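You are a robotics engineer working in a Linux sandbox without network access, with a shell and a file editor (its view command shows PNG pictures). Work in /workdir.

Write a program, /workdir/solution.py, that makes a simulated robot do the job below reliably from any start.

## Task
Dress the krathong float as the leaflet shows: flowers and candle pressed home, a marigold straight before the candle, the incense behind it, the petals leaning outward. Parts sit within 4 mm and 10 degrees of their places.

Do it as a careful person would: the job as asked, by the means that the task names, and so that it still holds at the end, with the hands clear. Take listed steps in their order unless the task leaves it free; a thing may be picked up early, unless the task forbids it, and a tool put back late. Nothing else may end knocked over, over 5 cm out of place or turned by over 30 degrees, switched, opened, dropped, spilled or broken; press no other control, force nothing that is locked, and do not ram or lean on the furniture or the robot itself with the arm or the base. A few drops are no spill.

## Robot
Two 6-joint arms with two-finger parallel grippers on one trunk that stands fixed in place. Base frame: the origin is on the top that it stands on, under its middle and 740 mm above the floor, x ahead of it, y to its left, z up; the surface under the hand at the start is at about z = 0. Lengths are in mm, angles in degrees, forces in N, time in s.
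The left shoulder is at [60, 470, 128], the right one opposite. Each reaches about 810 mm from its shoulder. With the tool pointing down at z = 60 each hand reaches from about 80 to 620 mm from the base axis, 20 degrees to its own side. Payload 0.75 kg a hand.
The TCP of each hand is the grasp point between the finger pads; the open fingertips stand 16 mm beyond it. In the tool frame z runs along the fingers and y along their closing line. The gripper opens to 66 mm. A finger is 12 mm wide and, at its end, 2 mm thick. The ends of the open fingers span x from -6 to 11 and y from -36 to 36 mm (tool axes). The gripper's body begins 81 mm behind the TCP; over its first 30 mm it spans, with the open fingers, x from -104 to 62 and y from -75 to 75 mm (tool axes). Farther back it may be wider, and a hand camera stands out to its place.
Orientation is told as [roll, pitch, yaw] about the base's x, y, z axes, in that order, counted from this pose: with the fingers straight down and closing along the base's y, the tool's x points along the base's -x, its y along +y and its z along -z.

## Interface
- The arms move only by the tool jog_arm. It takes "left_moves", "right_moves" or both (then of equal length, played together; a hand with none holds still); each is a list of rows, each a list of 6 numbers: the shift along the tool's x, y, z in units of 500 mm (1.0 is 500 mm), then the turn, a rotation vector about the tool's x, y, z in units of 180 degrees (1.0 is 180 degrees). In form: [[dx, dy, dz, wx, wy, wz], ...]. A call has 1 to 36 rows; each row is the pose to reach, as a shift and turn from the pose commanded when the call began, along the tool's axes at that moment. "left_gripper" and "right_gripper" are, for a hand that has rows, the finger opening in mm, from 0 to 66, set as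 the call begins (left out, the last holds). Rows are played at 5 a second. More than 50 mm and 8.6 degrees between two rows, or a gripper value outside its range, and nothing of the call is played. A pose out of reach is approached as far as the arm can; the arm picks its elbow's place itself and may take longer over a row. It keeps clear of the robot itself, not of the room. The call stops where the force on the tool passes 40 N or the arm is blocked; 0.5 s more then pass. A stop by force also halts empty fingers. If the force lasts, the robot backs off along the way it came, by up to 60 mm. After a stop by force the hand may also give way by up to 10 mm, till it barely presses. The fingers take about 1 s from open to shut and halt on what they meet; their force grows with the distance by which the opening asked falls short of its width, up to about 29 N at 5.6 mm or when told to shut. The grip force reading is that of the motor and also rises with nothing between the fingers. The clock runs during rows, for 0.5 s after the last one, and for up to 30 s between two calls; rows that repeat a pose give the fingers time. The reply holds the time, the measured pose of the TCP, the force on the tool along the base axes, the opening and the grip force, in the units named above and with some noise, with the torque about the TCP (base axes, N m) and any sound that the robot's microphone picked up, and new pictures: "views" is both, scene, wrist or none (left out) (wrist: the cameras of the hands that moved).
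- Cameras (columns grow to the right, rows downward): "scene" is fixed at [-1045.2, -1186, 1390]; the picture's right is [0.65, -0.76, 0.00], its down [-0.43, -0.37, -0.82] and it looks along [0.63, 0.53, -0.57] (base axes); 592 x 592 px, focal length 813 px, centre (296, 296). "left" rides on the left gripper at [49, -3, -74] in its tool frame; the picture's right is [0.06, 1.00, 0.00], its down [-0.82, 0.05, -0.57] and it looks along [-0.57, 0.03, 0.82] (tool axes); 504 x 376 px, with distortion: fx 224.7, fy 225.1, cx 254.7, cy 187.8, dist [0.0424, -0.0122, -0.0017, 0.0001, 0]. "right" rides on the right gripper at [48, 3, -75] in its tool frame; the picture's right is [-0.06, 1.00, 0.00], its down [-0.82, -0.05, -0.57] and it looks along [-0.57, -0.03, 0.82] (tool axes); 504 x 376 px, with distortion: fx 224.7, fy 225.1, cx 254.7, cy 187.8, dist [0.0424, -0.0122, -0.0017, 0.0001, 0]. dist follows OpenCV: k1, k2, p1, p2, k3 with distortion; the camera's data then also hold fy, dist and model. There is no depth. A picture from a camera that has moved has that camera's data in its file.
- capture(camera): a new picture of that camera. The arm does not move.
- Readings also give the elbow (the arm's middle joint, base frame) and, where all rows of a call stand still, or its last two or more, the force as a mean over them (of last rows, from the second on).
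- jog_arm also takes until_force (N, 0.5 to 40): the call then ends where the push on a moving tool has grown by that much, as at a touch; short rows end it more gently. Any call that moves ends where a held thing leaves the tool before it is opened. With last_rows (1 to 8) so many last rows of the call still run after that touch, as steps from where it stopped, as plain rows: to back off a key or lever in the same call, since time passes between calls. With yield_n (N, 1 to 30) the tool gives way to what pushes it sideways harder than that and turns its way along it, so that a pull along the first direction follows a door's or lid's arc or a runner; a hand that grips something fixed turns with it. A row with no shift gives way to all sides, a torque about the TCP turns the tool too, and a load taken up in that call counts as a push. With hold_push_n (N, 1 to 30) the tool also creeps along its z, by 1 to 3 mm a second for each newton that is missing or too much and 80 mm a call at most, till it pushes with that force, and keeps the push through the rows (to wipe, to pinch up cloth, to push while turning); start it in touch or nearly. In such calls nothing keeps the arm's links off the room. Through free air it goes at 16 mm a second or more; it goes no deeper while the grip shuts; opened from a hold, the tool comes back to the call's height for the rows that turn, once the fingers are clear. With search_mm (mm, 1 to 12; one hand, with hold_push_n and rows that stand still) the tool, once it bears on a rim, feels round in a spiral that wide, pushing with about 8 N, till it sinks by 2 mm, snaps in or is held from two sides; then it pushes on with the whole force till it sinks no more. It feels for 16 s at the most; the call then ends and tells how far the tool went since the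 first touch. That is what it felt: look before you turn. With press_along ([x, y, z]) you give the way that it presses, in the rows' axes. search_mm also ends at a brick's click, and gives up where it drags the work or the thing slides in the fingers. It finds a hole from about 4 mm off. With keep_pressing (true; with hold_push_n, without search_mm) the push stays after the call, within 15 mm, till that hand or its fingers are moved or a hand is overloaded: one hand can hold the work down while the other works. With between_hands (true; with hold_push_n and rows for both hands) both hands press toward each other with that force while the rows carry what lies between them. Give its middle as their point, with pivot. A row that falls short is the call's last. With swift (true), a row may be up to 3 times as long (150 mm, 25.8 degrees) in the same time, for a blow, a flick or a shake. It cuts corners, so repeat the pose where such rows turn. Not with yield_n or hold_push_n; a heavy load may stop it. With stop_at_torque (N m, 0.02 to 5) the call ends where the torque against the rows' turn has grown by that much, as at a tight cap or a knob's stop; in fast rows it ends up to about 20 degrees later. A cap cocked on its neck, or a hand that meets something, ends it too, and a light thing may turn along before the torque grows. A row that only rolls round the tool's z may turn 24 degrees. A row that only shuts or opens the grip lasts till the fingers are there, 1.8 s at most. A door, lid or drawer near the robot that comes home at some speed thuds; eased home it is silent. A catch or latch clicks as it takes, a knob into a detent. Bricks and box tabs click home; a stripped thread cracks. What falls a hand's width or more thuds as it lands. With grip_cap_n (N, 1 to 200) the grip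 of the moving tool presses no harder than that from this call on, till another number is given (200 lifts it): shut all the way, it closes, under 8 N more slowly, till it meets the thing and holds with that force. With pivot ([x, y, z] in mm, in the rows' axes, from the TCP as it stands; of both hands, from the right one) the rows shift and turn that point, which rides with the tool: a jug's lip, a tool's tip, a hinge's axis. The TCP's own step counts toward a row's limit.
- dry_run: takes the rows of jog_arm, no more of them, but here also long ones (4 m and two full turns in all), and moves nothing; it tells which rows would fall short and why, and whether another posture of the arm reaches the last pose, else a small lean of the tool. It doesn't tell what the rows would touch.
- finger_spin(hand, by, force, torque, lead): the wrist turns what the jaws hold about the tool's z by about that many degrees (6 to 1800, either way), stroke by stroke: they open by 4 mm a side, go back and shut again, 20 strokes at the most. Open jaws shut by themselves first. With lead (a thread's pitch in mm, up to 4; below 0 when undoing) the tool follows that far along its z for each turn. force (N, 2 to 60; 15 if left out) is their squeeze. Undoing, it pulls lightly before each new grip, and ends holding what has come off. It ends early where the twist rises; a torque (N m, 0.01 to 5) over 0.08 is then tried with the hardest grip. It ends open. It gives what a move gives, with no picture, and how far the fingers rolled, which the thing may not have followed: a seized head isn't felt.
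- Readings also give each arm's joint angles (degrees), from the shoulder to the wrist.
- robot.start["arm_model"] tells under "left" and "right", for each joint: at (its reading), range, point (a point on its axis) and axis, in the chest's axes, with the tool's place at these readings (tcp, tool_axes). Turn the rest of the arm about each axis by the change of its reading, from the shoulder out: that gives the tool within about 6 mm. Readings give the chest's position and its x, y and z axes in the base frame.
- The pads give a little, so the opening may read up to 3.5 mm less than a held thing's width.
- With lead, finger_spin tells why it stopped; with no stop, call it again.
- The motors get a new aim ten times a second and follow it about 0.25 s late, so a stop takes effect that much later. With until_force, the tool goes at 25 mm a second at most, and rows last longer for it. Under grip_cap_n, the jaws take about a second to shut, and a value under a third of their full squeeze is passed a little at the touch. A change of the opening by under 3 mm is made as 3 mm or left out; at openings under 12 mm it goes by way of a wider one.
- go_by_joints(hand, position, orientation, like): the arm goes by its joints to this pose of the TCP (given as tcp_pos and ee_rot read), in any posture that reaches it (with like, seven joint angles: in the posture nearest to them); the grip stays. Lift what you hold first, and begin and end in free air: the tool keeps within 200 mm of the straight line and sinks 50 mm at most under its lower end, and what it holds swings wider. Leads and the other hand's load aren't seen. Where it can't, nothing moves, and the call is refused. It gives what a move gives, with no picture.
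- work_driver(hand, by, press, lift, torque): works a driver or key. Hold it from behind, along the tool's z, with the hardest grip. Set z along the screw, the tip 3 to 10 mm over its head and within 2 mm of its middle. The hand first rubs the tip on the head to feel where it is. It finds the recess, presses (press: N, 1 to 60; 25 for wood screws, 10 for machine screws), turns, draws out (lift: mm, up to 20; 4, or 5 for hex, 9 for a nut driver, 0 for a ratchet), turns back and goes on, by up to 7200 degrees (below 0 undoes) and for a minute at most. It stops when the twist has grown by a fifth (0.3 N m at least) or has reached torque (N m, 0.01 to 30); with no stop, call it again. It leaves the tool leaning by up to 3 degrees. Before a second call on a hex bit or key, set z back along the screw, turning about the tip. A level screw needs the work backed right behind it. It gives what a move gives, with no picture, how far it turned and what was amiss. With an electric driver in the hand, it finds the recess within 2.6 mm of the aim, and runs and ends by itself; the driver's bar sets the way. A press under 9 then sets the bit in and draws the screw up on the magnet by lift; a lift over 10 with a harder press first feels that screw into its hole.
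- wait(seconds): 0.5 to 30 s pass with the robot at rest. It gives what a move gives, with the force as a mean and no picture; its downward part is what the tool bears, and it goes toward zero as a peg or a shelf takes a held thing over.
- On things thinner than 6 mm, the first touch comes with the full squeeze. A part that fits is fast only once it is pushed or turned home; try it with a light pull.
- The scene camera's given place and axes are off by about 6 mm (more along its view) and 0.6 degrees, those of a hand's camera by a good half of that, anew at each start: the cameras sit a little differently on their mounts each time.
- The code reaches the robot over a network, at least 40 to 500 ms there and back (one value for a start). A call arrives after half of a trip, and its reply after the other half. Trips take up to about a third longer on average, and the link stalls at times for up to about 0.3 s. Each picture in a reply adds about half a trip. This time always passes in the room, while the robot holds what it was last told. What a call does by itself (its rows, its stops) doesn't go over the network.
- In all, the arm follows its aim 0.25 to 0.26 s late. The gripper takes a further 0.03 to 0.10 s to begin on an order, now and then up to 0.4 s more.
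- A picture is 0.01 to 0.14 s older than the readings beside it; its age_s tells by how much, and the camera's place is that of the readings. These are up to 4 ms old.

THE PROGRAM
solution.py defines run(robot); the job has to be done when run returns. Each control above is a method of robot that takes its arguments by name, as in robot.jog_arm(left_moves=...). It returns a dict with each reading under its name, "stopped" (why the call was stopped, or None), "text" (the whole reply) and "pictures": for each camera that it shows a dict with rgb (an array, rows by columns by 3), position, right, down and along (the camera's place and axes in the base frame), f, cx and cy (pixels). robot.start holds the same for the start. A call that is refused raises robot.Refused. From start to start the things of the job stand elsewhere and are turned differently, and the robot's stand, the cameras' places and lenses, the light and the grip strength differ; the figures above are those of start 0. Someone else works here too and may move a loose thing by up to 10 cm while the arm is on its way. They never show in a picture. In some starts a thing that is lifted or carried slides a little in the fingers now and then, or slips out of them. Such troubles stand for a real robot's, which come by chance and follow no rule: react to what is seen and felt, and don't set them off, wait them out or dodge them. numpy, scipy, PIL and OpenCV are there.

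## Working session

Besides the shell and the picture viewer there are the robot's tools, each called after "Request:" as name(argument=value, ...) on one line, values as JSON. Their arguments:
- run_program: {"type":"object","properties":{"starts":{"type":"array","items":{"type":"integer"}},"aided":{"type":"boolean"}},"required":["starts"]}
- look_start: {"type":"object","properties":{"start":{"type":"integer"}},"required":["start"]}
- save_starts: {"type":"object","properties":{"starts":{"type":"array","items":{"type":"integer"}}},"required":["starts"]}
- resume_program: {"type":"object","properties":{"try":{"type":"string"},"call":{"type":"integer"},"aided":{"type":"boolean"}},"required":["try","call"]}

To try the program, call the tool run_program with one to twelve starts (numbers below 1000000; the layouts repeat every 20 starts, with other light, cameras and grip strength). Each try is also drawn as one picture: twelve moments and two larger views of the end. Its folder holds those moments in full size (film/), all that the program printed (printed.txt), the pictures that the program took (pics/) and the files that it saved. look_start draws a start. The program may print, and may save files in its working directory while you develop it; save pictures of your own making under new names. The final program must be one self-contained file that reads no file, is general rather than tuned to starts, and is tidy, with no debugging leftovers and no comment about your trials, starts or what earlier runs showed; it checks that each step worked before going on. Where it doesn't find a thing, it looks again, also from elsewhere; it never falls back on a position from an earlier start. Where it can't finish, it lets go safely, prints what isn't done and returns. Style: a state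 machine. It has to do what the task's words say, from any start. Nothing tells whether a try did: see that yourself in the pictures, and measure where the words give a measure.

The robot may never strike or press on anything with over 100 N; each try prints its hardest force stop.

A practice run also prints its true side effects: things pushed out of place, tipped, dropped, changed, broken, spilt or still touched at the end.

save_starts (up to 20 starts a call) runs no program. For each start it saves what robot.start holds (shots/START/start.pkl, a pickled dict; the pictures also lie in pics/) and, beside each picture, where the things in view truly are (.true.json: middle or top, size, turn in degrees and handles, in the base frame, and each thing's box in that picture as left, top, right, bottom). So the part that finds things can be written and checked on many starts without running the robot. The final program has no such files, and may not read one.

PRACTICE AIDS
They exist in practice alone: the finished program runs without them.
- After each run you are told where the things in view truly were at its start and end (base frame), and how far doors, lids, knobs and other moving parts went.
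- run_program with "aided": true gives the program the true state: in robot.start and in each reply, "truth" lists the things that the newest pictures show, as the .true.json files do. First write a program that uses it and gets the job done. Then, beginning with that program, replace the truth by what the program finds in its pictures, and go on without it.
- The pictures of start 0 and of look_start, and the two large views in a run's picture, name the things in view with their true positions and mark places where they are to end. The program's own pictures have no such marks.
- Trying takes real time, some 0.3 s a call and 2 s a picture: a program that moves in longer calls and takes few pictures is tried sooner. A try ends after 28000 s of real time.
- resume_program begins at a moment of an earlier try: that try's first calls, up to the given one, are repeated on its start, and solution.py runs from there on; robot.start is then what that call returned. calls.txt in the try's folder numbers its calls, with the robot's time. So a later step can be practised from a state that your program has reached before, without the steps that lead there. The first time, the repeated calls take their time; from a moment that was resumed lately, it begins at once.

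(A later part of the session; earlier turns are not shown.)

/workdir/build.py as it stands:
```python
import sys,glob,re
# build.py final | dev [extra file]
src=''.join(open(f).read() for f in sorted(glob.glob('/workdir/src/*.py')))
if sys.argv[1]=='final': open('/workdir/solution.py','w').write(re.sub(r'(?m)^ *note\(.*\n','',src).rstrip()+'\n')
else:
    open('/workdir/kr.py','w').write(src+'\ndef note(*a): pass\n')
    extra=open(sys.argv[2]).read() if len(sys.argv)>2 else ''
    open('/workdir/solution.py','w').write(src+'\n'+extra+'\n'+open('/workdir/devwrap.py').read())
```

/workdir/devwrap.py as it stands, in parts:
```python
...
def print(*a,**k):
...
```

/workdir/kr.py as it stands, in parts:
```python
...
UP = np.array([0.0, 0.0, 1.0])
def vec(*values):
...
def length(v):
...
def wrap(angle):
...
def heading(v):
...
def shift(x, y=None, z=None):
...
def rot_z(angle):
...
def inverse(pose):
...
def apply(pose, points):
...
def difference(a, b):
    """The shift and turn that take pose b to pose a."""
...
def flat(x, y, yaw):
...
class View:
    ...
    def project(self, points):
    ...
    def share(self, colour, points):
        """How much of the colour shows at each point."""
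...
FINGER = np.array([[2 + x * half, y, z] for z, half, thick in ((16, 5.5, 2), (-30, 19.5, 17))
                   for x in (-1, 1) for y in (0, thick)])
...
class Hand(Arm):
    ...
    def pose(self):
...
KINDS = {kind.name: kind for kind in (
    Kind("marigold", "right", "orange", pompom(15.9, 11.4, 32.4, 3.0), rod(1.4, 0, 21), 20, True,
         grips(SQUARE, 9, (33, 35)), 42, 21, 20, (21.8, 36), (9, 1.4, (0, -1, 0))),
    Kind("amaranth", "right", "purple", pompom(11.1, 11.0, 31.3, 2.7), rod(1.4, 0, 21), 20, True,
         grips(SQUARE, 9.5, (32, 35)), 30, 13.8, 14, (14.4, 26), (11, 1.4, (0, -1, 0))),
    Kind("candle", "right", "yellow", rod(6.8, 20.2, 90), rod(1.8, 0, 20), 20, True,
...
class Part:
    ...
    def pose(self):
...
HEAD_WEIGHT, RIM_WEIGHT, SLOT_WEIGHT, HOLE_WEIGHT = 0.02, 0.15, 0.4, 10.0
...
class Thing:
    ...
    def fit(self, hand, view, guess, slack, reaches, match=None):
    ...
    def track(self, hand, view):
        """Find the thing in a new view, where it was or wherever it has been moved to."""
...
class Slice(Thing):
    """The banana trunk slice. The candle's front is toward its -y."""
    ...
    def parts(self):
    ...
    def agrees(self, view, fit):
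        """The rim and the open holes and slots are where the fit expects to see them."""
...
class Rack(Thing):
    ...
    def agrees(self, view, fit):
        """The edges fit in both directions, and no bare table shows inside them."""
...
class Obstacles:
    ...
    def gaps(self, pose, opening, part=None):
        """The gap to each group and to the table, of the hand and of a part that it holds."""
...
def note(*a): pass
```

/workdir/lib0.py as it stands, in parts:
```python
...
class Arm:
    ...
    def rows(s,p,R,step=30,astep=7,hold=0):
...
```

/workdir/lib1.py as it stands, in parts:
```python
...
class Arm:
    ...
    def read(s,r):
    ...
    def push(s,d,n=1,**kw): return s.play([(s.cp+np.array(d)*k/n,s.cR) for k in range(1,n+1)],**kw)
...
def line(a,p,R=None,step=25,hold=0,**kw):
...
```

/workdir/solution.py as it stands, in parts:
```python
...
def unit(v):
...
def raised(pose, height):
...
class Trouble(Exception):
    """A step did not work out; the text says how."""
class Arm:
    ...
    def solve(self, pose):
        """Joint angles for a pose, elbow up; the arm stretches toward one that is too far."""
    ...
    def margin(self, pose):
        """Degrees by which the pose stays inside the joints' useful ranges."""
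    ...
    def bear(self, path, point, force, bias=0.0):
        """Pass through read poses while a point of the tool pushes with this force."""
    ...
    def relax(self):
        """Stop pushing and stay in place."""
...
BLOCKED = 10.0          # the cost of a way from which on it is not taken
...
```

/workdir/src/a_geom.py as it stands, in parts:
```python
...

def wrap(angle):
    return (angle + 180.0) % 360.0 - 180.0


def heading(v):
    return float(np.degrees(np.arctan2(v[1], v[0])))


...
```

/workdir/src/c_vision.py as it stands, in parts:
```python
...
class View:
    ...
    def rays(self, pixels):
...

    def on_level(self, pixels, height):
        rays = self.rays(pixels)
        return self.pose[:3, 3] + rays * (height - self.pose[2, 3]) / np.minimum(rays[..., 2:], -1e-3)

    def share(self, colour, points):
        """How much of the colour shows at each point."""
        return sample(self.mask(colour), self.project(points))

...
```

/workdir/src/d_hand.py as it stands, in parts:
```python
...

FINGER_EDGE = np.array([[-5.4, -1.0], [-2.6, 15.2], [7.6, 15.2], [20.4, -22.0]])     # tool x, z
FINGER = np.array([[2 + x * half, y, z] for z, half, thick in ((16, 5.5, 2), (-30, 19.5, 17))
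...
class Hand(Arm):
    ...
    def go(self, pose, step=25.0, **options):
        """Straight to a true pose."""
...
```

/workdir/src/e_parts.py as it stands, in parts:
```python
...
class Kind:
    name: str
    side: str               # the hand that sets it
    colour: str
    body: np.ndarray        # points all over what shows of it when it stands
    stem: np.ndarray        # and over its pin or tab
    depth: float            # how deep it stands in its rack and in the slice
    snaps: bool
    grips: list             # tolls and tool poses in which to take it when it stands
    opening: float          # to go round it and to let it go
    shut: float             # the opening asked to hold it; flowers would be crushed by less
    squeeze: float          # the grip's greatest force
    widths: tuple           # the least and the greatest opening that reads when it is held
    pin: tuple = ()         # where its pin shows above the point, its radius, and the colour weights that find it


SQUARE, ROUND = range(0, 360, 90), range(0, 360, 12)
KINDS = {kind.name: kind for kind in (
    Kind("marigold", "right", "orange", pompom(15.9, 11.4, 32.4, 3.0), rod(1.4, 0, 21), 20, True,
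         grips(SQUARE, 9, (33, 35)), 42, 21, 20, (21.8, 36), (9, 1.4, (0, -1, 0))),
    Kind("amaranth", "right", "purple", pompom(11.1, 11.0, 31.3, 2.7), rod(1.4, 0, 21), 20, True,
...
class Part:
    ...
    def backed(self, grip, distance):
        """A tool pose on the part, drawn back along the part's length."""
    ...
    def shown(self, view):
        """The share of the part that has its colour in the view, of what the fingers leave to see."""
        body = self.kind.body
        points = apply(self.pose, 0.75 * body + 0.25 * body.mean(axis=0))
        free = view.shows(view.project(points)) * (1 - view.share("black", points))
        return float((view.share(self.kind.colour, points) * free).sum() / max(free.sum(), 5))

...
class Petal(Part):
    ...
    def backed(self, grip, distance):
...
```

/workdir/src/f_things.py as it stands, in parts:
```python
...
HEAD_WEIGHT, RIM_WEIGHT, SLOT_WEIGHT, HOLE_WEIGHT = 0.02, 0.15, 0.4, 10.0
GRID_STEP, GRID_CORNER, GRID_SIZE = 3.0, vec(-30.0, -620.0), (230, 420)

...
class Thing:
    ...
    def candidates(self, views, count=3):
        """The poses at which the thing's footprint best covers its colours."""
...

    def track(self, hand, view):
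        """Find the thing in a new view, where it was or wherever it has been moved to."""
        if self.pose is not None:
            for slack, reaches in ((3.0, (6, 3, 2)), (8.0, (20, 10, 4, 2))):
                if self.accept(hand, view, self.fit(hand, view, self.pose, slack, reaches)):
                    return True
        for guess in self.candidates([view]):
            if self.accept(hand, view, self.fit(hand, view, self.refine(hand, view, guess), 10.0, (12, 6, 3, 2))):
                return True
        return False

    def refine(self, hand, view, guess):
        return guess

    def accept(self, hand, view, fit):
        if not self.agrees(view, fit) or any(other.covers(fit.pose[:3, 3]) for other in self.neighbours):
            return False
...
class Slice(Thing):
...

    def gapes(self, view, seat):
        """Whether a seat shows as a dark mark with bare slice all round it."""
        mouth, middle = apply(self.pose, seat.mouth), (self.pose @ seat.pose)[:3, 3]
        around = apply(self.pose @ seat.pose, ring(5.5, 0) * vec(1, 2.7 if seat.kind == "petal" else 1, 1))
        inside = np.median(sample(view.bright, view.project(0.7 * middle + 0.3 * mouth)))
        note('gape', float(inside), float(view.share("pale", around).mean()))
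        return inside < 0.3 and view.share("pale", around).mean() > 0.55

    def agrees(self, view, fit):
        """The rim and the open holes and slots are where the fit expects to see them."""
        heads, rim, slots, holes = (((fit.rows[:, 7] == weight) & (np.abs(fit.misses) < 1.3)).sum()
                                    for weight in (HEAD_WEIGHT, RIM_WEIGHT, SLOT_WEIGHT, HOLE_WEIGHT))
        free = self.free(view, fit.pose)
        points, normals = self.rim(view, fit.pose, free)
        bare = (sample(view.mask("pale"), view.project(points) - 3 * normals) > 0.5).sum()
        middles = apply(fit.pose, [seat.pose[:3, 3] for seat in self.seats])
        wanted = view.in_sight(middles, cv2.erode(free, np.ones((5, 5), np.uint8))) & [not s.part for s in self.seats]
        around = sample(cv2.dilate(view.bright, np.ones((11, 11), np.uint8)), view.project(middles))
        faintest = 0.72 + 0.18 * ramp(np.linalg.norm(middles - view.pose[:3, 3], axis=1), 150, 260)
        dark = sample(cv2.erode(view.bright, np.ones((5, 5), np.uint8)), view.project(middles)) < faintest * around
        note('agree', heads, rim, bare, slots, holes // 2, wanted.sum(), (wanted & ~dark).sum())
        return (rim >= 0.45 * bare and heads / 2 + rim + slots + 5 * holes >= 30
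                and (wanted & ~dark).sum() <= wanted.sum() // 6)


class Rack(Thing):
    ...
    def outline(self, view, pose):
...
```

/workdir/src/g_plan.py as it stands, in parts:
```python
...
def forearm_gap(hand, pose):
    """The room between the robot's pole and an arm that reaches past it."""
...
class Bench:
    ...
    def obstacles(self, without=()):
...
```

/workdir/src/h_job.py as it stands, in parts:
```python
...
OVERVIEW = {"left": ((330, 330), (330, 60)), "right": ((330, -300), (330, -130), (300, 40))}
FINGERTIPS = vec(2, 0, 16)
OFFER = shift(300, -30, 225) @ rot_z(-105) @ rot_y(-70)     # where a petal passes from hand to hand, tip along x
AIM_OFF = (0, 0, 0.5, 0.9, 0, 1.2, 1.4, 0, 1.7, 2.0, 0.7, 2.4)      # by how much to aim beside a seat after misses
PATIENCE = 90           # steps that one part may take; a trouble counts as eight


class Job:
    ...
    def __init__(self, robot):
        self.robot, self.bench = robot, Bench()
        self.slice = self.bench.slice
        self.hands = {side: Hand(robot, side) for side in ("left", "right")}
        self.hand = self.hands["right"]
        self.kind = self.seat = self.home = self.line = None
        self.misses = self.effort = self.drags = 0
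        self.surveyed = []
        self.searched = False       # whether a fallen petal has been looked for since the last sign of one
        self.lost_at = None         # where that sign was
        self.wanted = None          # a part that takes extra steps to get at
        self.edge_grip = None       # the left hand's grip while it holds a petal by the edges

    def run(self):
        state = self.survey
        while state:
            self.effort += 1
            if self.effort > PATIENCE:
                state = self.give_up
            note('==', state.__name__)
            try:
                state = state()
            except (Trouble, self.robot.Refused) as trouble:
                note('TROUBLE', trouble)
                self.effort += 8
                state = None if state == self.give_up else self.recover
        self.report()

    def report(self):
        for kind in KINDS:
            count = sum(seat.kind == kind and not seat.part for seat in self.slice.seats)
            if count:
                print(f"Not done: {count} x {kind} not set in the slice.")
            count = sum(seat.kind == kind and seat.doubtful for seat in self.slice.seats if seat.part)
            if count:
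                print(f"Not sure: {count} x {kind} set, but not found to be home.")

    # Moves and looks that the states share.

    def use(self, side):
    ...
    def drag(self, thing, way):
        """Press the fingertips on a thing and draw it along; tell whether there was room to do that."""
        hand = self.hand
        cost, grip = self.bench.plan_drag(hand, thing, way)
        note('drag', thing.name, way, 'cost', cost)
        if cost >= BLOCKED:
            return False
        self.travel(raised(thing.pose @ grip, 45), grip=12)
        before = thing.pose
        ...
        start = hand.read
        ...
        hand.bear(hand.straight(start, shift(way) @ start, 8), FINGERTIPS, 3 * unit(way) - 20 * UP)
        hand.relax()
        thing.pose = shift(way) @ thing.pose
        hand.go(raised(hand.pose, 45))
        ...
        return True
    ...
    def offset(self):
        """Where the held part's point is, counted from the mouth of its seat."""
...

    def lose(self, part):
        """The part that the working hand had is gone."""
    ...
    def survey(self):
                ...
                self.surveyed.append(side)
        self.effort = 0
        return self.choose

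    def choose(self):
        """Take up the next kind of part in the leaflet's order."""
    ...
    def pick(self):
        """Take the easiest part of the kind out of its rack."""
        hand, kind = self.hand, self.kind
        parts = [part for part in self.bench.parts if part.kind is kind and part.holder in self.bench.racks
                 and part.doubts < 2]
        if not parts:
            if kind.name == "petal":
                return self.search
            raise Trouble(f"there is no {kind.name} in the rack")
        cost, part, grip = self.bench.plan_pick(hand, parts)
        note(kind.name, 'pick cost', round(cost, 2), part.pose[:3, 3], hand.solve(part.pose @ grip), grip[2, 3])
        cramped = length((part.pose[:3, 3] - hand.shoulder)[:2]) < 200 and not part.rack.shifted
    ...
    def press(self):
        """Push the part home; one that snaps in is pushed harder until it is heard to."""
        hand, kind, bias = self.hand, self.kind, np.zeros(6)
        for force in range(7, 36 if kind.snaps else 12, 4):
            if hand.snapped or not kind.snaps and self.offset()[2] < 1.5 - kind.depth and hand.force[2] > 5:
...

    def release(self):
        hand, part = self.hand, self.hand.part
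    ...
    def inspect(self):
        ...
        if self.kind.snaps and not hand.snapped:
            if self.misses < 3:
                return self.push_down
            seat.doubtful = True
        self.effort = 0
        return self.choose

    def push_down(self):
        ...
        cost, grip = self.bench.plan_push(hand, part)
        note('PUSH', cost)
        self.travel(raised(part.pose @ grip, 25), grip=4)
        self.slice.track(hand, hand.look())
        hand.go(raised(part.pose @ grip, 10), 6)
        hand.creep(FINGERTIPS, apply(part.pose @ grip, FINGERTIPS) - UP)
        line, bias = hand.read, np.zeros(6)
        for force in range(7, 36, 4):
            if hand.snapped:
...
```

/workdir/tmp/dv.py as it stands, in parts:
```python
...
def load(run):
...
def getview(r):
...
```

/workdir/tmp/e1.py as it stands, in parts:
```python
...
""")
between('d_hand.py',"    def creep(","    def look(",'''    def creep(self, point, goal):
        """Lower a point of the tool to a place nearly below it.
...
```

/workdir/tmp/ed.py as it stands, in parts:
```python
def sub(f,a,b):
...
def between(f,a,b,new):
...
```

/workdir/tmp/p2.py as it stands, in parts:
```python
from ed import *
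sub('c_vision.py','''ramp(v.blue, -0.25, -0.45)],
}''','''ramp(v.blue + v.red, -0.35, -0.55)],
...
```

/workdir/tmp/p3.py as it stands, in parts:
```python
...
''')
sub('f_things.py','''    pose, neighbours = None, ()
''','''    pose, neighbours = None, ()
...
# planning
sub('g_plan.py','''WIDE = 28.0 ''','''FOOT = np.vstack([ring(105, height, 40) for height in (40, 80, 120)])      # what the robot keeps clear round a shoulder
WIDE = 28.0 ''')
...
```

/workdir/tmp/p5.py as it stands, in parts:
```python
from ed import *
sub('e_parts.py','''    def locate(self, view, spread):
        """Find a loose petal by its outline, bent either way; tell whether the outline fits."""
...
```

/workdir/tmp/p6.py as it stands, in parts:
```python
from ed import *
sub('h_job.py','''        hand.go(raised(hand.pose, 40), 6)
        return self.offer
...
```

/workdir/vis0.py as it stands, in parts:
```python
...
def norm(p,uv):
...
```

```bash
cd /workdir/tmp; cat > sy.py <<'EOF'
# sy.py RUN : per view with slice tracked, the head inlier ratio and what a yaw multi-start finds
from dv import *
import re,glob
class H:
    def __init__(s,v,r): s.p=v.pose@inverse(r['mount'])
    def true(s,read): return s.p
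def setup(r):
    v=getview(r); v.doubt=r['doubt']; v.read=None; h=H(v,r); S=Slice(); S.pose=r['things'][0]
    v.cover=[apply(h.p,(FINGER+vec(0,r['width']/2,0))*vec(1,s,1)) for s in (-1,1)]
    if 'part' in r: v.cover+=[apply(h.p@r['part'][1],b) for b in (KINDS[r['part'][0]].body,KINDS[r['part'][0]].stem)]
    for s,f in zip(S.seats,r['filled']):
        if f: s.part=(Petal if s.kind=='petal' else Part)(s.kind,S,s.home)
    return v,h,S
def ratio(f):
    k=f.rows[:,7]==HEAD_WEIGHT; return int((np.abs(f.misses[k])<1.3).sum()),int(k.sum())
if __name__=='__main__':
  for d in sorted(glob.glob(f'/workdir/runs/{sys.argv[1]}*')):
    L=pickle.load(open(d+'/log.pkl','rb')); ns=sorted({int(m[1]) for m in re.finditer(r'(?m)^\[(\d+)\] slice ',open(d+'/notes.txt').read())}); out=[]; rs=[]
    for n in ns:
        r=L[n-1]
        if 'view' not in r or r['things'][0] is None or sum(r['filled'])<4: continue
        v,h,S=setup(r); f=S.fit(h,v,S.pose,3.0,(6,3,2)); a,b=ratio(f)
        if not S.agrees(v,f): continue
        rs.append(a/max(b,1))
        if a<0.55*b: out.append(f'{n}:{a}/{b}')
    print(d.split('/')[-1],len(rs),np.percentile(rs,[1,5,25,50]).round(2).tolist(),' '.join(out),flush=True)
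EOF
time python sy.py 037
```

```text
037_start14 66 [0.44, 0.5, 0.63, 0.69] 145:56/118 148:49/110 158:74/147 166:77/145 168:52/105 171:50/93 191:90/164 194:67/152 214:64/121
037_start15 77 [0.53, 0.63, 0.73, 0.79] 228:83/153 230:63/124
037_start41 68 [0.59, 0.63, 0.68, 0.72] 
037_start42 70 [0.59, 0.62, 0.76, 0.82] 
037_start43 87 [0.3, 0.38, 0.61, 0.65] 145:41/98 153:35/105 155:57/109 157:56/107 163:46/113 165:57/110 168:60/111 176:83/156 210:21/78 213:28/77 221:55/136 231:63/122 233:61/122 412:42/120 414:39/129
037_start44 96 [0.45, 0.53, 0.65, 0.7] 169:57/128 171:58/126 174:57/126 184:87/161 197:62/122 207:64/124
real	0m35.133s
user	0m35.116s
sys	0m0.674s
```

```bash
cd /workdir/tmp; cat sl.py; python - <<'EOF'
from dv import *
L=load('037_start43')
for n in (396,403,412,443):
    r=L[n-1]; print(n,[ (t.get('name'),t.get('turn')) for t in r['truth']][:3]); 
print(L[402]['truth'][0])
EOF
python ov.py 037_start43 2 1.3 - 403 412 414 443
```

```text
from dv import *
for run in sys.argv[1:]:
    L=load(run); last=None
    for i,r in enumerate(L):
        s=[t for t in r.get('truth',[]) if 'slice' in t['name']]
        if s and 'things' in r:
            p=np.r_[s[0]['centre'][:2],s[0]['yaw']]
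            if last is None or length(p-last)>6:
                nx=[x for x in L[i+1:] if 'things' in x][:1]; S=nx[0]['things'][0] if nx else None
                print(run[-7:],i+1,r['tag'][:22],list(r['pictures']),p,'est',None if S is None else np.r_[S[:2,3],heading(S[:,0])]); last=p
396 [('banana trunk slice', None), ('folded leaf petal', None), ('folded leaf petal', None)]
403 [('banana trunk slice', None), ('folded leaf petal', None), ('folded leaf petal', None)]
412 [('banana trunk slice', None), ('folded leaf petal', None), ('folded leaf petal', None)]
443 [('banana trunk slice', None), ('folded leaf petal', None), ('folded leaf petal', None)]
{'name': 'banana trunk slice', 'centre': [215.0, 87.0, 18.0], 'size': [178.0, 178.0, 36.0], 'yaw': 115.0, 'tilt': 0, 'foot_top_z': [0.0, 36.0]}
(978, 1310, 3)
```

View /workdir/tmp/a.jpg

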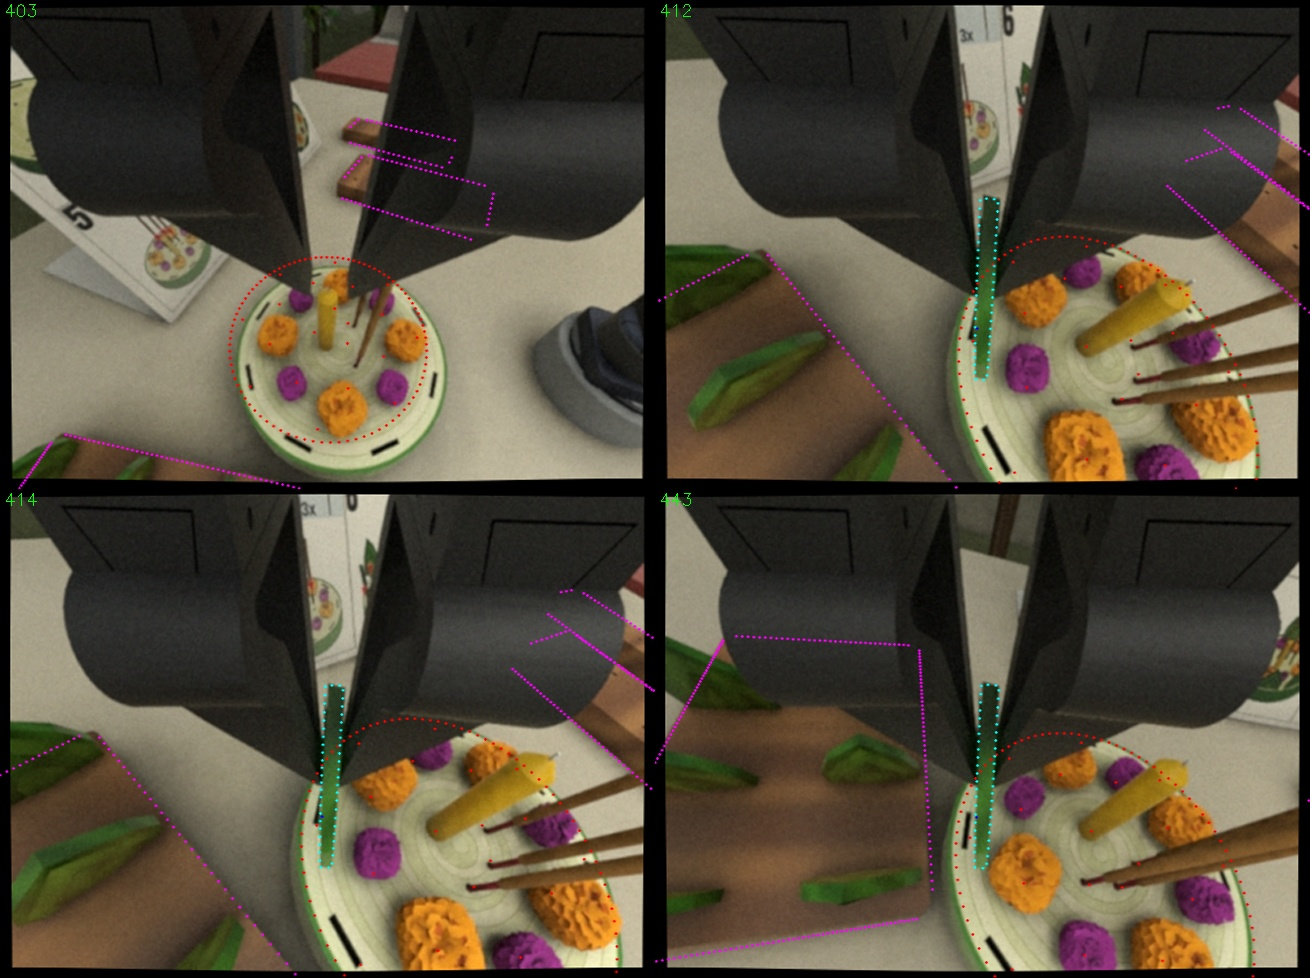

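```bash
cd /workdir/tmp; cat > sy2.py <<'EOF'
# sy2.py RUN step: perturb the prior of the slice and count wrong accepts
from sy import *
import importlib
rng=np.random.default_rng(0)
class H2(H):
    trim=np.zeros(6)
    def level(s,view,pose): return flat(pose[0,3],pose[1,3],heading(pose[:,0]))
def score(f): return float((f.rows[:,7]*(np.abs(f.misses)<1.3)).sum())
tot=[]
for d in sorted(glob.glob(f'/workdir/runs/{sys.argv[1]}*')):
    L=pickle.load(open(d+'/log.pkl','rb')); T={int(m[1]):[float(x) for x in (m[2]+' '+m[3]).split()] for m in re.finditer(r'(?m)^\[(\d+)\] slice \[(.*?)\] (\S+)',open(d+'/notes.txt').read())}; out=[]
    for n in sorted(T)[::int(sys.argv[2])]:
        r=L[n-1]; t=[t for t in r.get('truth',[]) if 'slice' in t['name']]
        if 'view' not in r or r['things'][0] is None or not t or n<60: continue
        if abs(wrap(T[n][2]-t[0]['yaw']))>3: continue
        for dy,dp in ((0,0),(4,3),(9,6),(18,18)):
            v,h,S=setup(r); h.__class__=H2; a=rng.uniform(0,6.3)
            S.pose=flat(T[n][0]+dp*np.cos(a),T[n][1]+dp*np.sin(a),T[n][2]+dy*rng.choice([-1,1]))
            ok=S.track(h,v); e=wrap(heading(S.pose[:,0])-T[n][2]); tot.append((dy,ok,abs(e),sum(r['filled'])))
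            if ok and abs(e)>2.5: out.append(f'{n}({sum(r["filled"])}):{dy}>{e:.0f}')
    print(d.split('/')[-1],' '.join(out)[:300],flush=True)
A=np.array(tot,float)
for dy in (0,4,9,18):
    B=A[A[:,0]==dy]; k=B[:,1]>0; print(dy,len(B),'refused',int((~k).sum()),'off>1',int((B[k,2]>1).sum()),'off>2.5',int((B[k,2]>2.5).sum()),'off>20',int((B[k,2]>20).sum()))
EOF
cd /workdir; python build.py dev; cd tmp; time python sy2.py 037 4
```

```text
037_start14 73(1):4>-3 96(2):4>3 143(4):4>-4 166(5):9>-4 237(8):9>-9 264(9):9>8 289(10):9>8 334(12):9>7 363(12):4>4 363(12):9>10 363(12):18>13 384(13):4>-4 407(14):4>3 430(15):4>4 430(15):9>-9 454(16):4>3 477(17):4>4 477(17):9>8 477(17):18>-3 502(18):4>3 538(19):4>4
037_start15 65(0):4>-3 233(7):9>4 311(10):9>-7 386(12):4>4 412(13):18>-15 448(14):4>-4 448(14):9>9 465(14):4>-3 465(14):9>10 488(15):18>9 533(17):9>8 533(17):18>3 556(18):4>4
037_start41 282(9):9>-7 368(12):9>7 414(14):4>3 414(14):9>9 461(16):4>-5 461(16):9>-7 482(17):4>3 508(18):4>-3 508(18):18>-19 533(19):4>3 555(20):4>-3
037_start42 113(2):9>3 209(6):9>-8 233(7):9>-5 338(11):4>3 338(11):9>-8 357(12):9>9 387(12):4>3 408(13):4>4 408(13):9>8 431(14):9>-9 454(15):4>3 454(15):9>9 476(16):9>-9 497(17):9>-9 497(17):18>29 520(18):4>3 520(18):9>-8 520(18):18>10 537(19):4>-3 537(19):9>9 561(20):4>4
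037_start43 336(11):4>3 336(11):9>9 350(11):9>7 384(12):9>9 470(13):4>-3 470(13):9>10 492(14):4>3 492(14):18>-12 539(16):4>3 539(16):9>8 565(17):9>8 589(18):4>-3 610(19):4>-4 610(19):9>8
037_start44 194(5):4>-3 305(9):9>4 357(11):9>-7 373(11):9>-7 373(11):18>-90 420(11):9>8 432(11):9>8 446(11):9>-7 446(11):18>-20 523(13):4>-4 523(13):9>-8 590(16):4>4 614(17):18>3 637(18):4>-3 637(18):9>9 658(19):4>3 658(19):9>-8 658(19):18>9
0 137 refused 0 off>1 0 off>2.5 0 off>20 0
4 137 refused 0 off>1 61 off>2.5 40 off>20 0
9 137 refused 7 off>1 53 off>2.5 45 off>20 0
18 137 refused 72 off>1 13 off>2.5 13 off>20 3
real	0m53.445s
user	0m53.183s
sys	0m0.873s
```

```bash
cd /workdir/tmp; cat ed.py; python - <<'EOF'
from ed import *
sub('f_things.py','''    def track(self, hand, view):
        """Find the thing in a new view, where it was or wherever it has been moved to."""
        if self.pose is not None:
            for slack, reaches in ((3.0, (6, 3, 2)), (8.0, (20, 10, 4, 2))):
                if self.accept(hand, view, self.fit(hand, view, self.pose, slack, reaches)):
                    return True
        for guess in self.candidates([view]):
            if self.accept(hand, view, self.fit(hand, view, self.refine(hand, view, guess), 10.0, (12, 6, 3, 2))):
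                return True
        return False

    def refine(self, hand, view, guess):
        return guess

    def accept(self, hand, view, fit):
''','''    def track(self, hand, view):
        """Find the thing in a new view, where it was or wherever it has been moved to."""
        if self.pose is not None:
            for slack, reaches in ((3.0, (6, 3, 2)), (8.0, (20, 10, 4, 2))):
                if self.accept(hand, view, self.settle(hand, view, self.pose, slack, reaches)):
                    return True
        for guess in self.candidates([view]):
            if self.accept(hand, view, self.settle(hand, view, self.refine(hand, view, guess), 10.0, (12, 6, 3, 2))):
                return True
        return False

    def settle(self, hand, view, guess, slack, reaches):
        return self.fit(hand, view, guess, slack, reaches)

    def accept(self, hand, view, fit):
''')
sub('f_things.py','''    def refine(self, hand, view, guess):
        """Centre a rough pose by the rim''','''    def settle(self, hand, view, guess, slack, reaches):
        """The rim and the slots fit nearly as well when the slice is turned a little, so try that too."""
        fit = self.fit(hand, view, guess, slack, reaches)
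        middle = shift(difference(fit.pose, guess)[:3] * vec(1, 1, 0) * (slack > 5)) @ guess
        others = [self.fit(hand, view, middle @ rot_z(turn), slack, (8, 4, 2)) for turn in TURNS]
        best = max(others, key=self.support)
        return best if self.support(best) > 1.1 * self.support(fit) + 2 else fit

    def support(self, fit):
        """How much of the picture bears a fit out."""
        worth = np.select([fit.rows[:, 7] == HEAD_WEIGHT, fit.rows[:, 7] == HOLE_WEIGHT], [0.5, 5.0], 1.0)
        return float(worth @ (np.abs(fit.misses) < 1.3))

    def refine(self, hand, view, guess):
        """Centre a rough pose by the rim''')
sub('f_things.py','''GRID_STEP, GRID''','''TURNS = (-16, -12, -8, -4, 4, 8, 12, 16)
GRID_STEP, GRID''')
EOF
cd /workdir; python build.py dev; cd tmp; time python sy2.py 037 4
```

```text
def sub(f,a,b):
    f='/workdir/src/'+f; s=open(f).read(); assert s.count(a)==1,(f,a,s.count(a)); open(f,'w').write(s.replace(a,b))
def between(f,a,b,new):
    f='/workdir/src/'+f; s=open(f).read(); i=s.index(a); j=s.index(b,i) if b else len(s); open(f,'w').write(s[:i]+new+s[j:])
037_start14 
037_start15 435(14):9>-3 556(18):9>3
037_start41 438(15):18>4 555(20):9>7 555(20):18>7
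037_start42 537(19):9>9 537(19):18>7
037_start43 
037_start44 373(11):18>-90 387(11):9>-3 568(15):9>-6 637(18):9>5
0 137 refused 0 off>1 0 off>2.5 0 off>20 0
4 137 refused 0 off>1 0 off>2.5 0 off>20 0
9 137 refused 2 off>1 13 off>2.5 7 off>20 0
18 137 refused 46 off>1 6 off>2.5 4 off>20 1
real	2m49.716s
user	2m49.706s
sys	0m0.675s
```

```bash
cd /workdir/tmp; cat > sy3.py <<'EOF'
# margins of the yaw scan
from sy import *
rng=np.random.default_rng(0)
def merits(S,view,guess):
    spots=view.spots()[:,:2]; holes=np.array([s.pose[:3,3] for s in S.seats if not s.part]).reshape(-1,3)
    heads=[(p.kind.colour,apply(p.local,0.6*p.kind.body[::7]+0.4*np.outer(p.kind.body[::7,2],UP))) for p in S.parts() if p.kind.name!='petal']
    scale=view.focal/length(guess[:3,3]-view.pose[:3,3]); out=[]
    for yaw in range(0,360,2):
        pose=guess@rot_z(yaw); gaps=np.linalg.norm(view.project(apply(pose,holes))[:,None]-spots,axis=2)/scale
        out.append(np.exp(-(gaps.min(axis=1,initial=99)/4)**2).sum()+sum(view.share(c,apply(pose,h)).mean() for c,h in heads))
    return np.array(out)
res=[]
for run in sys.argv[1:]:
  for d in sorted(glob.glob(f'/workdir/runs/{run}*')):
    L=pickle.load(open(d+'/log.pkl','rb')); T={int(m[1]):[float(x) for x in (m[2]+' '+m[3]).split()] for m in re.finditer(r'(?m)^\[(\d+)\] slice \[(.*?)\] (\S+)',open(d+'/notes.txt').read())}
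    for k,n in enumerate(sorted(T)):
        r=L[n-1]; t=[t for t in r.get('truth',[]) if 'slice' in t['name']]; good='look_at' in r['tag']
        if 'view' not in r or not t or (not good and k%3): continue
        if abs(wrap(T[n][2]-t[0]['yaw']))>3: continue
        v,h,S=setup(r); g=S.fit(h,v,flat(T[n][0]+3,T[n][1]-3,T[n][2]+1),15.0,(25,12,6,3),S.match_rim).pose
        m=merits(S,v,g); Y=wrap(np.arange(0,360,2)+heading(g[:,0])-T[n][2]); near=np.abs(Y)<=20
        res.append((good,sum(r['filled']),m[near].max()-m[~near].max(),Y[near][m[near].argmax()],n,int(d.split('start')[1])))
A=np.array(res,float)
for good in (1,0):
    for lo,hi in ((0,0),(1,8),(9,11),(12,15),(16,20)):
        B=A[(A[:,0]==good)&(A[:,1]>=lo)&(A[:,1]<=hi)]
        if len(B): print(good,lo,hi,len(B),'margin',np.percentile(B[:,2],[0,5,25,50]).round(2).tolist(),'yaw err',np.percentile(np.abs(B[:,3]),[50,95,100]).round(1).tolist(),B[B[:,2].argmin(),4:])
EOF
time python sy3.py 036 037
```

```text
1 0 0 128 margin [0.49, 1.85, 2.65, 3.57] yaw err [0.5, 1.0, 2.8] [34. 19.]
1 12 15 25 margin [-0.15, 0.31, 0.74, 1.09] yaw err [0.7, 1.1, 4.2] [389.   0.]
1 16 20 10 margin [0.25, 0.35, 0.49, 0.7] yaw err [4.4, 4.9, 5.1] [669.  15.]
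0 0 0 20 margin [-0.58, -0.28, -0.0, -0.0] yaw err [0.4, 0.9, 3.0] [62. 15.]
0 1 8 141 margin [-0.62, -0.0, 0.99, 2.5] yaw err [0.7, 2.9, 4.8] [111.  41.]
0 9 11 69 margin [0.7, 0.78, 1.27, 1.52] yaw err [0.9, 1.6, 3.1] [297.  43.]
0 12 15 69 margin [-1.07, -0.3, 0.24, 0.96] yaw err [2.1, 6.3, 15.7] [526.  19.]
0 16 20 78 margin [-1.34, -1.03, -0.15, 0.29] yaw err [3.6, 11.6, 19.7] [595.  44.]
real	0m47.382s
user	0m47.627s
sys	0m0.756s
```

```bash
cd /workdir/tmp; python - <<'EOF'
from ed import *
sub('f_things.py','''        for guess in self.candidates([view]):
            if self.accept(hand, view, self.settle(hand, view, self.refine(hand, view, guess), 10.0, (12, 6, 3, 2))):
                return True
''','''        for rough in self.candidates([view]):
            guess = self.refine(hand, view, rough)
            if guess is not None and self.accept(hand, view, self.settle(hand, view, guess, 10.0, (12, 6, 3, 2))):
                return True
''')
between('f_things.py','''    def refine(self, hand, view, guess):
        """Centre a rough pose by the rim''','''    def gapes(''','''    def likeness(self, view, pose):
        """How many of the open holes and of the parts show where this pose has them."""
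        holes = apply(pose, np.reshape([seat.pose[:3, 3] for seat in self.seats if not seat.part], (-1, 3)))
        gaps = np.linalg.norm(view.project(holes)[:, None] - view.spots()[:, :2], axis=2).min(axis=1, initial=999)
        gaps *= length(pose[:3, 3] - view.pose[:3, 3]) / view.focal
        return np.exp(-(gaps / 4) ** 2).sum() + sum(
            view.share(part.kind.colour, apply(pose @ part.local, part.kind.core)).mean() for part in self.parts())

    def refine(self, hand, view, guess):
        """Centre a rough pose by the rim and turn it the way that the view shows, unless that leaves doubt."""
        guess = self.fit(hand, view, guess, 15.0, (25, 12, 6, 3), self.match_rim).pose
        poses = [guess @ rot_z(yaw) for yaw in range(0, 360, 2)]
        as_before = [self.pose is not None and length(difference(pose, self.pose)[3:]) < 22 for pose in poses]
        merits = np.array([self.likeness(view, pose) for pose in poses]) + 0.4 * np.array(as_before)
        lead = merits.max() - np.roll(merits, -merits.argmax())[11:-10].max()
        only_slots_left = all(seat.part or seat.kind == "petal" for seat in self.seats)
        note('lead', float(lead))
        return poses[merits.argmax()] if lead > (0.2 if only_slots_left else 0.9) else None

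''')
sub('f_things.py','''        """The rim and the open holes and slots are where the fit expects to see them."""
        heads, rim, slots, holes = (((fit.rows[:, 7] == weight) & (np.abs(fit.misses) < 1.3)).sum()
                                    for weight in (HEAD_WEIGHT, RIM_WEIGHT, SLOT_WEIGHT, HOLE_WEIGHT))
''','''        """The rim and the open holes and slots are where the fit expects them, and no other turn fits better."""
        rim = ((fit.rows[:, 7] == RIM_WEIGHT) & (np.abs(fit.misses) < 1.3)).sum()
''')
sub('f_things.py','''        note('agree', heads, rim, bare, slots, holes // 2, wanted.sum(), (wanted & ~dark).sum())
        return (rim >= 0.45 * bare and heads / 2 + rim + slots + 5 * holes >= 30
                and (wanted & ~dark).sum() <= wanted.sum() // 6)
''','''        turned = [self.likeness(view, fit.pose @ rot_z(yaw)) for yaw in range(0, 360, 45)]
        note('agree', self.support(fit), rim, bare, wanted.sum(), (wanted & ~dark).sum(), float(max(turned) - turned[0]))
        return (rim >= 0.45 * bare and self.support(fit) >= 30 and (wanted & ~dark).sum() <= wanted.sum() // 6
                and max(turned) < turned[0] + 1.5)
''')
sub('e_parts.py','''    pin: tuple = ()         # where its pin shows above the point, its radius, and the colour weights that find it
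''','''    pin: tuple = ()         # where its pin shows above the point, its radius, and the colour weights that find it

    @property
    def core(self):
        """Points well inside its outline."""
        return 0.75 * self.body + 0.25 * self.body.mean(axis=0)
''')
sub('e_parts.py','''        body = self.kind.body
        points = apply(self.pose, 0.75 * body + 0.25 * body.mean(axis=0))
''','''        points = apply(self.pose, self.kind.core)
''')
s=open('sy2.py').read().replace('((0,0),(4,3),(9,6),(18,18))','((0,0),(9,6),(18,18),(35,8),(10,80))').replace('for dy in (0,4,9,18)','for dy in (0,9,18,35,10)')
s=s.replace("tot.append((dy,ok,abs(e),sum(r['filled'])))","tot.append((dy,ok,abs(e),'look_at' in r['tag']))").replace("'refused',int((~k).sum())","'refused',int((~k).sum()),'of good views',int((~k&(B[:,3]>0)).sum()),int(B[:,3].sum())")
open('sy2.py','w').write(s)
EOF
cd /workdir; python build.py dev; cd tmp; time python sy2.py 037 5
```

```text
037_start14 397(14):9>-4
037_start15 556(18):9>3
037_start41 402(13):35>17
037_start42 91(1):35>-45 156(4):35>-46
037_start43 185(5):35>45 457(13):9>-3
037_start44 435(11):9>-4 606(17):9>3 660(19):35>-20
0 112 refused 0 of good views 0 4 off>1 0 off>2.5 0 off>20 0
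9 112 refused 3 of good views 0 4 off>1 12 off>2.5 5 off>20 0
18 112 refused 43 of good views 0 4 off>1 5 off>2.5 0 off>20 0
35 112 refused 69 of good views 0 4 off>1 5 off>2.5 5 off>20 3
10 112 refused 71 of good views 0 4 off>1 0 off>2.5 0 off>20 0
real	3m39.596s
user	3m39.709s
sys	0m0.916s
```

```bash
cd /workdir/tmp; sed -e "s/for n in sorted(T)\[::int(sys.argv\[2\])\]:/for n in [n for n in sorted(T) if 'look_at' in L[n-1]['tag']][::int(sys.argv[2])]:/" -e "s/ or n<60//" -e "s/((0,0),(9,6),(18,18),(35,8),(10,80))/((18,18),(35,8),(10,80))/" -e "s/for dy in (0,9,18,35,10)/for dy in (18,35,10)/" sy2.py > sy4.py; sed -e "s/((0,0),(9,6),(18,18),(35,8),(10,80))/((0,0),)/" -e "s/for dy in (0,9,18,35,10)/for dy in (0,)/" sy2.py > sy5.py; (OMP_NUM_THREADS=1 python sy4.py 03[67] 2 > o4.txt &  OMP_NUM_THREADS=1 python sy5.py 03[67] 2 > o5.txt; wait); cat o4.txt o5.txt | grep -v "^03._start[0-9]* $"
```

```text
036_start14 338(12):18>-3 338(12):35>-3 338(12):10>-3 512(18):18>-4
036_start18 28(0):18>-41
18 74 refused 4 of good views 4 74 off>1 6 off>2.5 3 off>20 1
35 74 refused 7 of good views 7 74 off>1 3 off>2.5 1 off>20 0
10 74 refused 6 of good views 6 74 off>1 3 off>2.5 1 off>20 0
0 558 refused 0 of good views 0 16 off>1 0 off>2.5 0 off>20 0
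```

```bash
cd /workdir/tmp; python - <<'EOF'
from ed import *
sub('h_job.py','FINGERTIPS = vec(2, 0, 16)\n','')
sub('d_hand.py','FINGER_EDGE = ','FINGERTIPS = vec(2, 0, 16)\nFINGER_EDGE = ')
sub('f_things.py','TURNS = (-16, -12, -8, -4, 4, 8, 12, 16)\n','')
sub('f_things.py','''        others = [self.fit(hand, view, middle @ rot_z(turn), slack, (8, 4, 2)) for turn in TURNS]
        best = max(others, key=self.support)
''','''        best = max((self.fit(hand, view, middle @ rot_z(turn), slack, (8, 4, 2))
                    for turn in range(-16, 17, 4) if turn), key=self.support)
''')
between('h_job.py','''    def run(self):''','''    def report(''','''    def run(self):
        state = self.survey
        while state and self.effort < PATIENCE + 3 * SETBACK:
            self.effort += 1
            if self.effort > PATIENCE:
                state = self.give_up
            note('==', state.__name__)
            try:
                state = state()
            except (Trouble, self.robot.Refused, ValueError, IndexError, cv2.error) as trouble:
                note('TROUBLE', trouble, not isinstance(trouble, Trouble) and _tb.format_exc())
                self.effort, self.trouble, state = self.effort + SETBACK, trouble, self.recover
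        self.report()

''')
sub('h_job.py','''PATIENCE = 90           # steps that one part may take; a trouble counts as eight
''','''PATIENCE, SETBACK = 90, 8       # the steps that one part may take, and as how many a trouble counts
''')
sub('h_job.py','''        self.edge_grip = None       # the left hand's grip while it holds a petal by the edges
''','''        self.edge_grip = None       # the left hand's grip while it holds a petal by the edges
        self.trouble = None         # the last thing that went wrong
''')
sub('h_job.py','''                print(f"Not sure: {count} x {kind} set, but not found to be home.")
''','''                print(f"Not sure: {count} x {kind} set, but not found to be home.")
        if self.effort > PATIENCE:
            print(f"Gave up: {self.trouble or 'a part does not go in'}.")
''')
sub('h_job.py','''        self.effort = 0
        return self.choose

    def push_down''','''        self.effort, self.trouble = 0, None
        return self.choose

    def push_down''')
# one force ramp
sub('h_job.py','''    def lose(self, part):''','''    def push(self, line, point, limit, enough):
        """Push down along the vertical through a read pose, ever harder, until that is enough."""
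        hand, bias = self.hand, np.zeros(6)
        for force in range(7, limit + 1, 4):
            if hand.snapped or enough():
                break
            upright = raised(line, hand.read[2, 3] - line[2, 3])
            bias[3:] += 0.6 * (hand.solve(upright) - hand.solve(hand.read))[3:] * (force > 7)
            hand.bear([upright] * 2, point, -force * UP, bias)
            note('press', force, difference(hand.read, line), hand.force, hand.snapped, hand.part and self.offset()[2])

    def lose(self, part):''')
between('h_job.py','''        hand, kind, bias = self.hand, self.kind, np.zeros(6)
        for force in range(7, 36 if''','''    def release(''','''        hand, kind = self.hand, self.kind
        point = hand.part.local[:3, 3]
        if kind.snaps:
            self.push(self.line, point, HARDEST_PUSH)
            return self.release
        self.push(self.line, point, 11, lambda: self.offset()[2] < 1.5 - kind.depth and hand.force[2] > 5)
        return self.back_off if self.offset()[2] > 4.5 - kind.depth and self.misses < 6 else self.release

''')
sub('h_job.py','''    def push(self, line, point, limit, enough):
        """Push down along the vertical through a read pose, ever harder, until that is enough."""''','''    def push(self, line, point, limit, enough=lambda: False):
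        """Push down along the vertical through a read pose, ever harder, until it snaps or that is enough."""''')
between('h_job.py','''        line, bias = hand.read, np.zeros(6)
        for force in range(7, 36, 4):''','''        hand.relax()
        hand.go(raised(hand.pose, 10), 10)''','''        self.push(hand.read, FINGERTIPS, HARDEST_PUSH)
''')
sub('h_job.py','PATIENCE, SETBACK','HARDEST_PUSH = 35               # N\nPATIENCE, SETBACK')
EOF
cd /workdir; python build.py final; awk 'length>120{print FILENAME": "FNR": "length": "$0}' solution.py; wc -l solution.py
```

```text
solution.py: 760: 124:         return self.backed(shift(unit((self.pose @ grip)[:3, 0] * vec(1, 1, 0)) * extra / 2) @ self.pose @ grip, 55 + extra)
solution.py: 1347: 121:         gap = min(obstacles.gaps(pose, hand.width, hand.part)[:-2].min(), forearm_gap(hand, pose), hand.margin(pose) * 4)
solution.py: 1371: 129:                    if part not in without and not isinstance(part.holder, Hand) and part.holder and part.holder.pose is not None]
solution.py: 1417: 124:         """The cost, a level frame on a petal that lies flat, and the tool's pose in it with the fingertips at its edges."""
2021 solution.py
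```

```bash
cd /workdir/tmp; python - <<'EOF'
from ed import *
sub('e_parts.py','''        return self.backed(shift(unit((self.pose @ grip)[:3, 0] * vec(1, 1, 0)) * extra / 2) @ self.pose @ grip, 55 + extra)
''','''        pose = self.pose @ grip
        return self.backed(shift(unit(pose[:3, 0] * vec(1, 1, 0)) * extra / 2) @ pose, 55 + extra)
''')
sub('g_plan.py','''        gap = min(obstacles.gaps(pose, hand.width, hand.part)[:-2].min(), forearm_gap(hand, pose), hand.margin(pose) * 4)
        options.append((min(gap, 14), pose))
''','''        gap = obstacles.gaps(pose, hand.width, hand.part)[:-2].min()
        options.append((min(gap, forearm_gap(hand, pose), hand.margin(pose) * 4, 14), pose))
''')
sub('g_plan.py','''                   if part not in without and not isinstance(part.holder, Hand) and part.holder and part.holder.pose is not None]
''','''                   if part not in without and isinstance(part.holder, Thing) and part.holder.pose is not None]
''')
sub('g_plan.py','''        """The cost, a level frame on a petal that lies flat, and the tool's pose in it with the fingertips at its edges."""''','''        """The cost, a level frame on a lying petal, and the tool's pose in it with the fingertips at its edges."""''')
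EOF
cat > lint.py <<'EOF'
import ast,re,collections
s=open('/workdir/solution.py').read(); t=ast.parse(s)
names=collections.Counter([n.id for n in ast.walk(t) if isinstance(n,ast.Name) and isinstance(n.ctx,ast.Load)]+[n.attr for n in ast.walk(t) if isinstance(n,ast.Attribute) and isinstance(n.ctx,ast.Load)])
for n in ast.walk(t):
    if isinstance(n,(ast.FunctionDef,ast.ClassDef)) and not names[n.name] and not n.name.startswith('__'): print('unused def',n.name)
    if isinstance(n,ast.Attribute) and isinstance(n.ctx,ast.Store) and not names[n.attr]: print('unused attr',n.attr,n.lineno)
    if isinstance(n,ast.FunctionDef):
        st={x.id for x in ast.walk(n) if isinstance(x,ast.Name) and isinstance(x.ctx,ast.Store)}|{a.arg for a in n.args.args}
        ld={x.id for x in ast.walk(n) if isinstance(x,ast.Name) and isinstance(x.ctx,ast.Load)}
        u=st-ld-{'_','self'}
        if u: print('unused local',n.name,n.lineno,u)
for n in t.body:
    if isinstance(n,ast.Assign):
        for x in ast.walk(n.targets[0]):
            if isinstance(x,ast.Name) and not names[x.id]: print('unused global',x.id)
import builtins
defined={n.id for n in ast.walk(t) if isinstance(n,ast.Name) and isinstance(n.ctx,ast.Store)}|{n.name for n in ast.walk(t) if isinstance(n,(ast.FunctionDef,ast.ClassDef))}|{a.arg for a in ast.walk(t) if isinstance(a,ast.arg)}|{a.asname or a.name for a in ast.walk(t) if isinstance(a,ast.alias)}|set(dir(builtins))|{n.name for n in ast.walk(t) if isinstance(n,ast.ExceptHandler)}
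print('undefined',{n.id for n in ast.walk(t) if isinstance(n,ast.Name)}-defined)
print('long',[i+1 for i,l in enumerate(s.split('\n')) if len(l)>120], 'words',re.findall(r'(?i)note\(|truth|start \d|trial|debug',s))
EOF
cd /workdir; python build.py final; python tmp/lint.py; python build.py dev; cd tmp; python fake.py 3 7 2>&1 | tail -4
```

```text
unused def wrap
unused def on_level
unused local ends 795 {'frame'}
unused local axes 865 {'view'}
unused local push_down 1963 {'cost'}
undefined set()
long [] words []
3 [('sl', 0.4)] pick [0.6, 1.9, 0.0, 0.0, 0.6] place [0.3, 2.0, 0.0, 0.0, 0.6] 10s sim738 pics132 []
7 [('sl', 0.2), ('sl', 0.4)] pick [0.6, 1.8, 0.0, 0.0, 0.1] place [0.3, 1.9, 0.0, 0.1, 0.0] 10s sim740 pics134 []
```

```bash
cd /workdir/tmp; python - <<'EOF'
from ed import *
between('a_geom.py','def wrap(','def heading(','')
between('c_vision.py','    def on_level(','    def share(','')
sub('h_job.py','''        note('PUSH', cost)
''','''        note('PUSH', cost)
        if cost >= BLOCKED:
            raise Trouble(f"there is no room to press the {self.kind.name} from above")
''')
EOF
cd /workdir; python build.py final; python tmp/lint.py; grep -n "rays" solution.py; echo 'def wrap(a): return (a+180.)%360.-180.' >> tmp/dv.py; grep -n "wrap(\|on_level" devwrap.py tmp/fake.py
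```

```text
unused def rays
unused local ends 787 {'frame'}
unused local axes 857 {'view'}
undefined set()
long [] words []
300:    def rays(self, pixels):
455:    cells = np.stack(np.broadcast_arrays(2 * (lines - sides[0]), 2 * steps), -1)
```

```bash
cd /workdir/tmp; python - <<'EOF'
from ed import *
between('c_vision.py','    def rays(','    def share(','')
sub('h_job.py','''            if self.misses < 3:
                return self.push_down
            seat.doubtful = True
''','''            seat.doubtful = True
            if self.misses < 3:
                return self.push_down
''')
EOF
cd /workdir; python build.py final; python tmp/lint.py; python build.py dev
```

```text
unused local ends 783 {'frame'}
unused local axes 853 {'view'}
undefined set()
long [] words []
```

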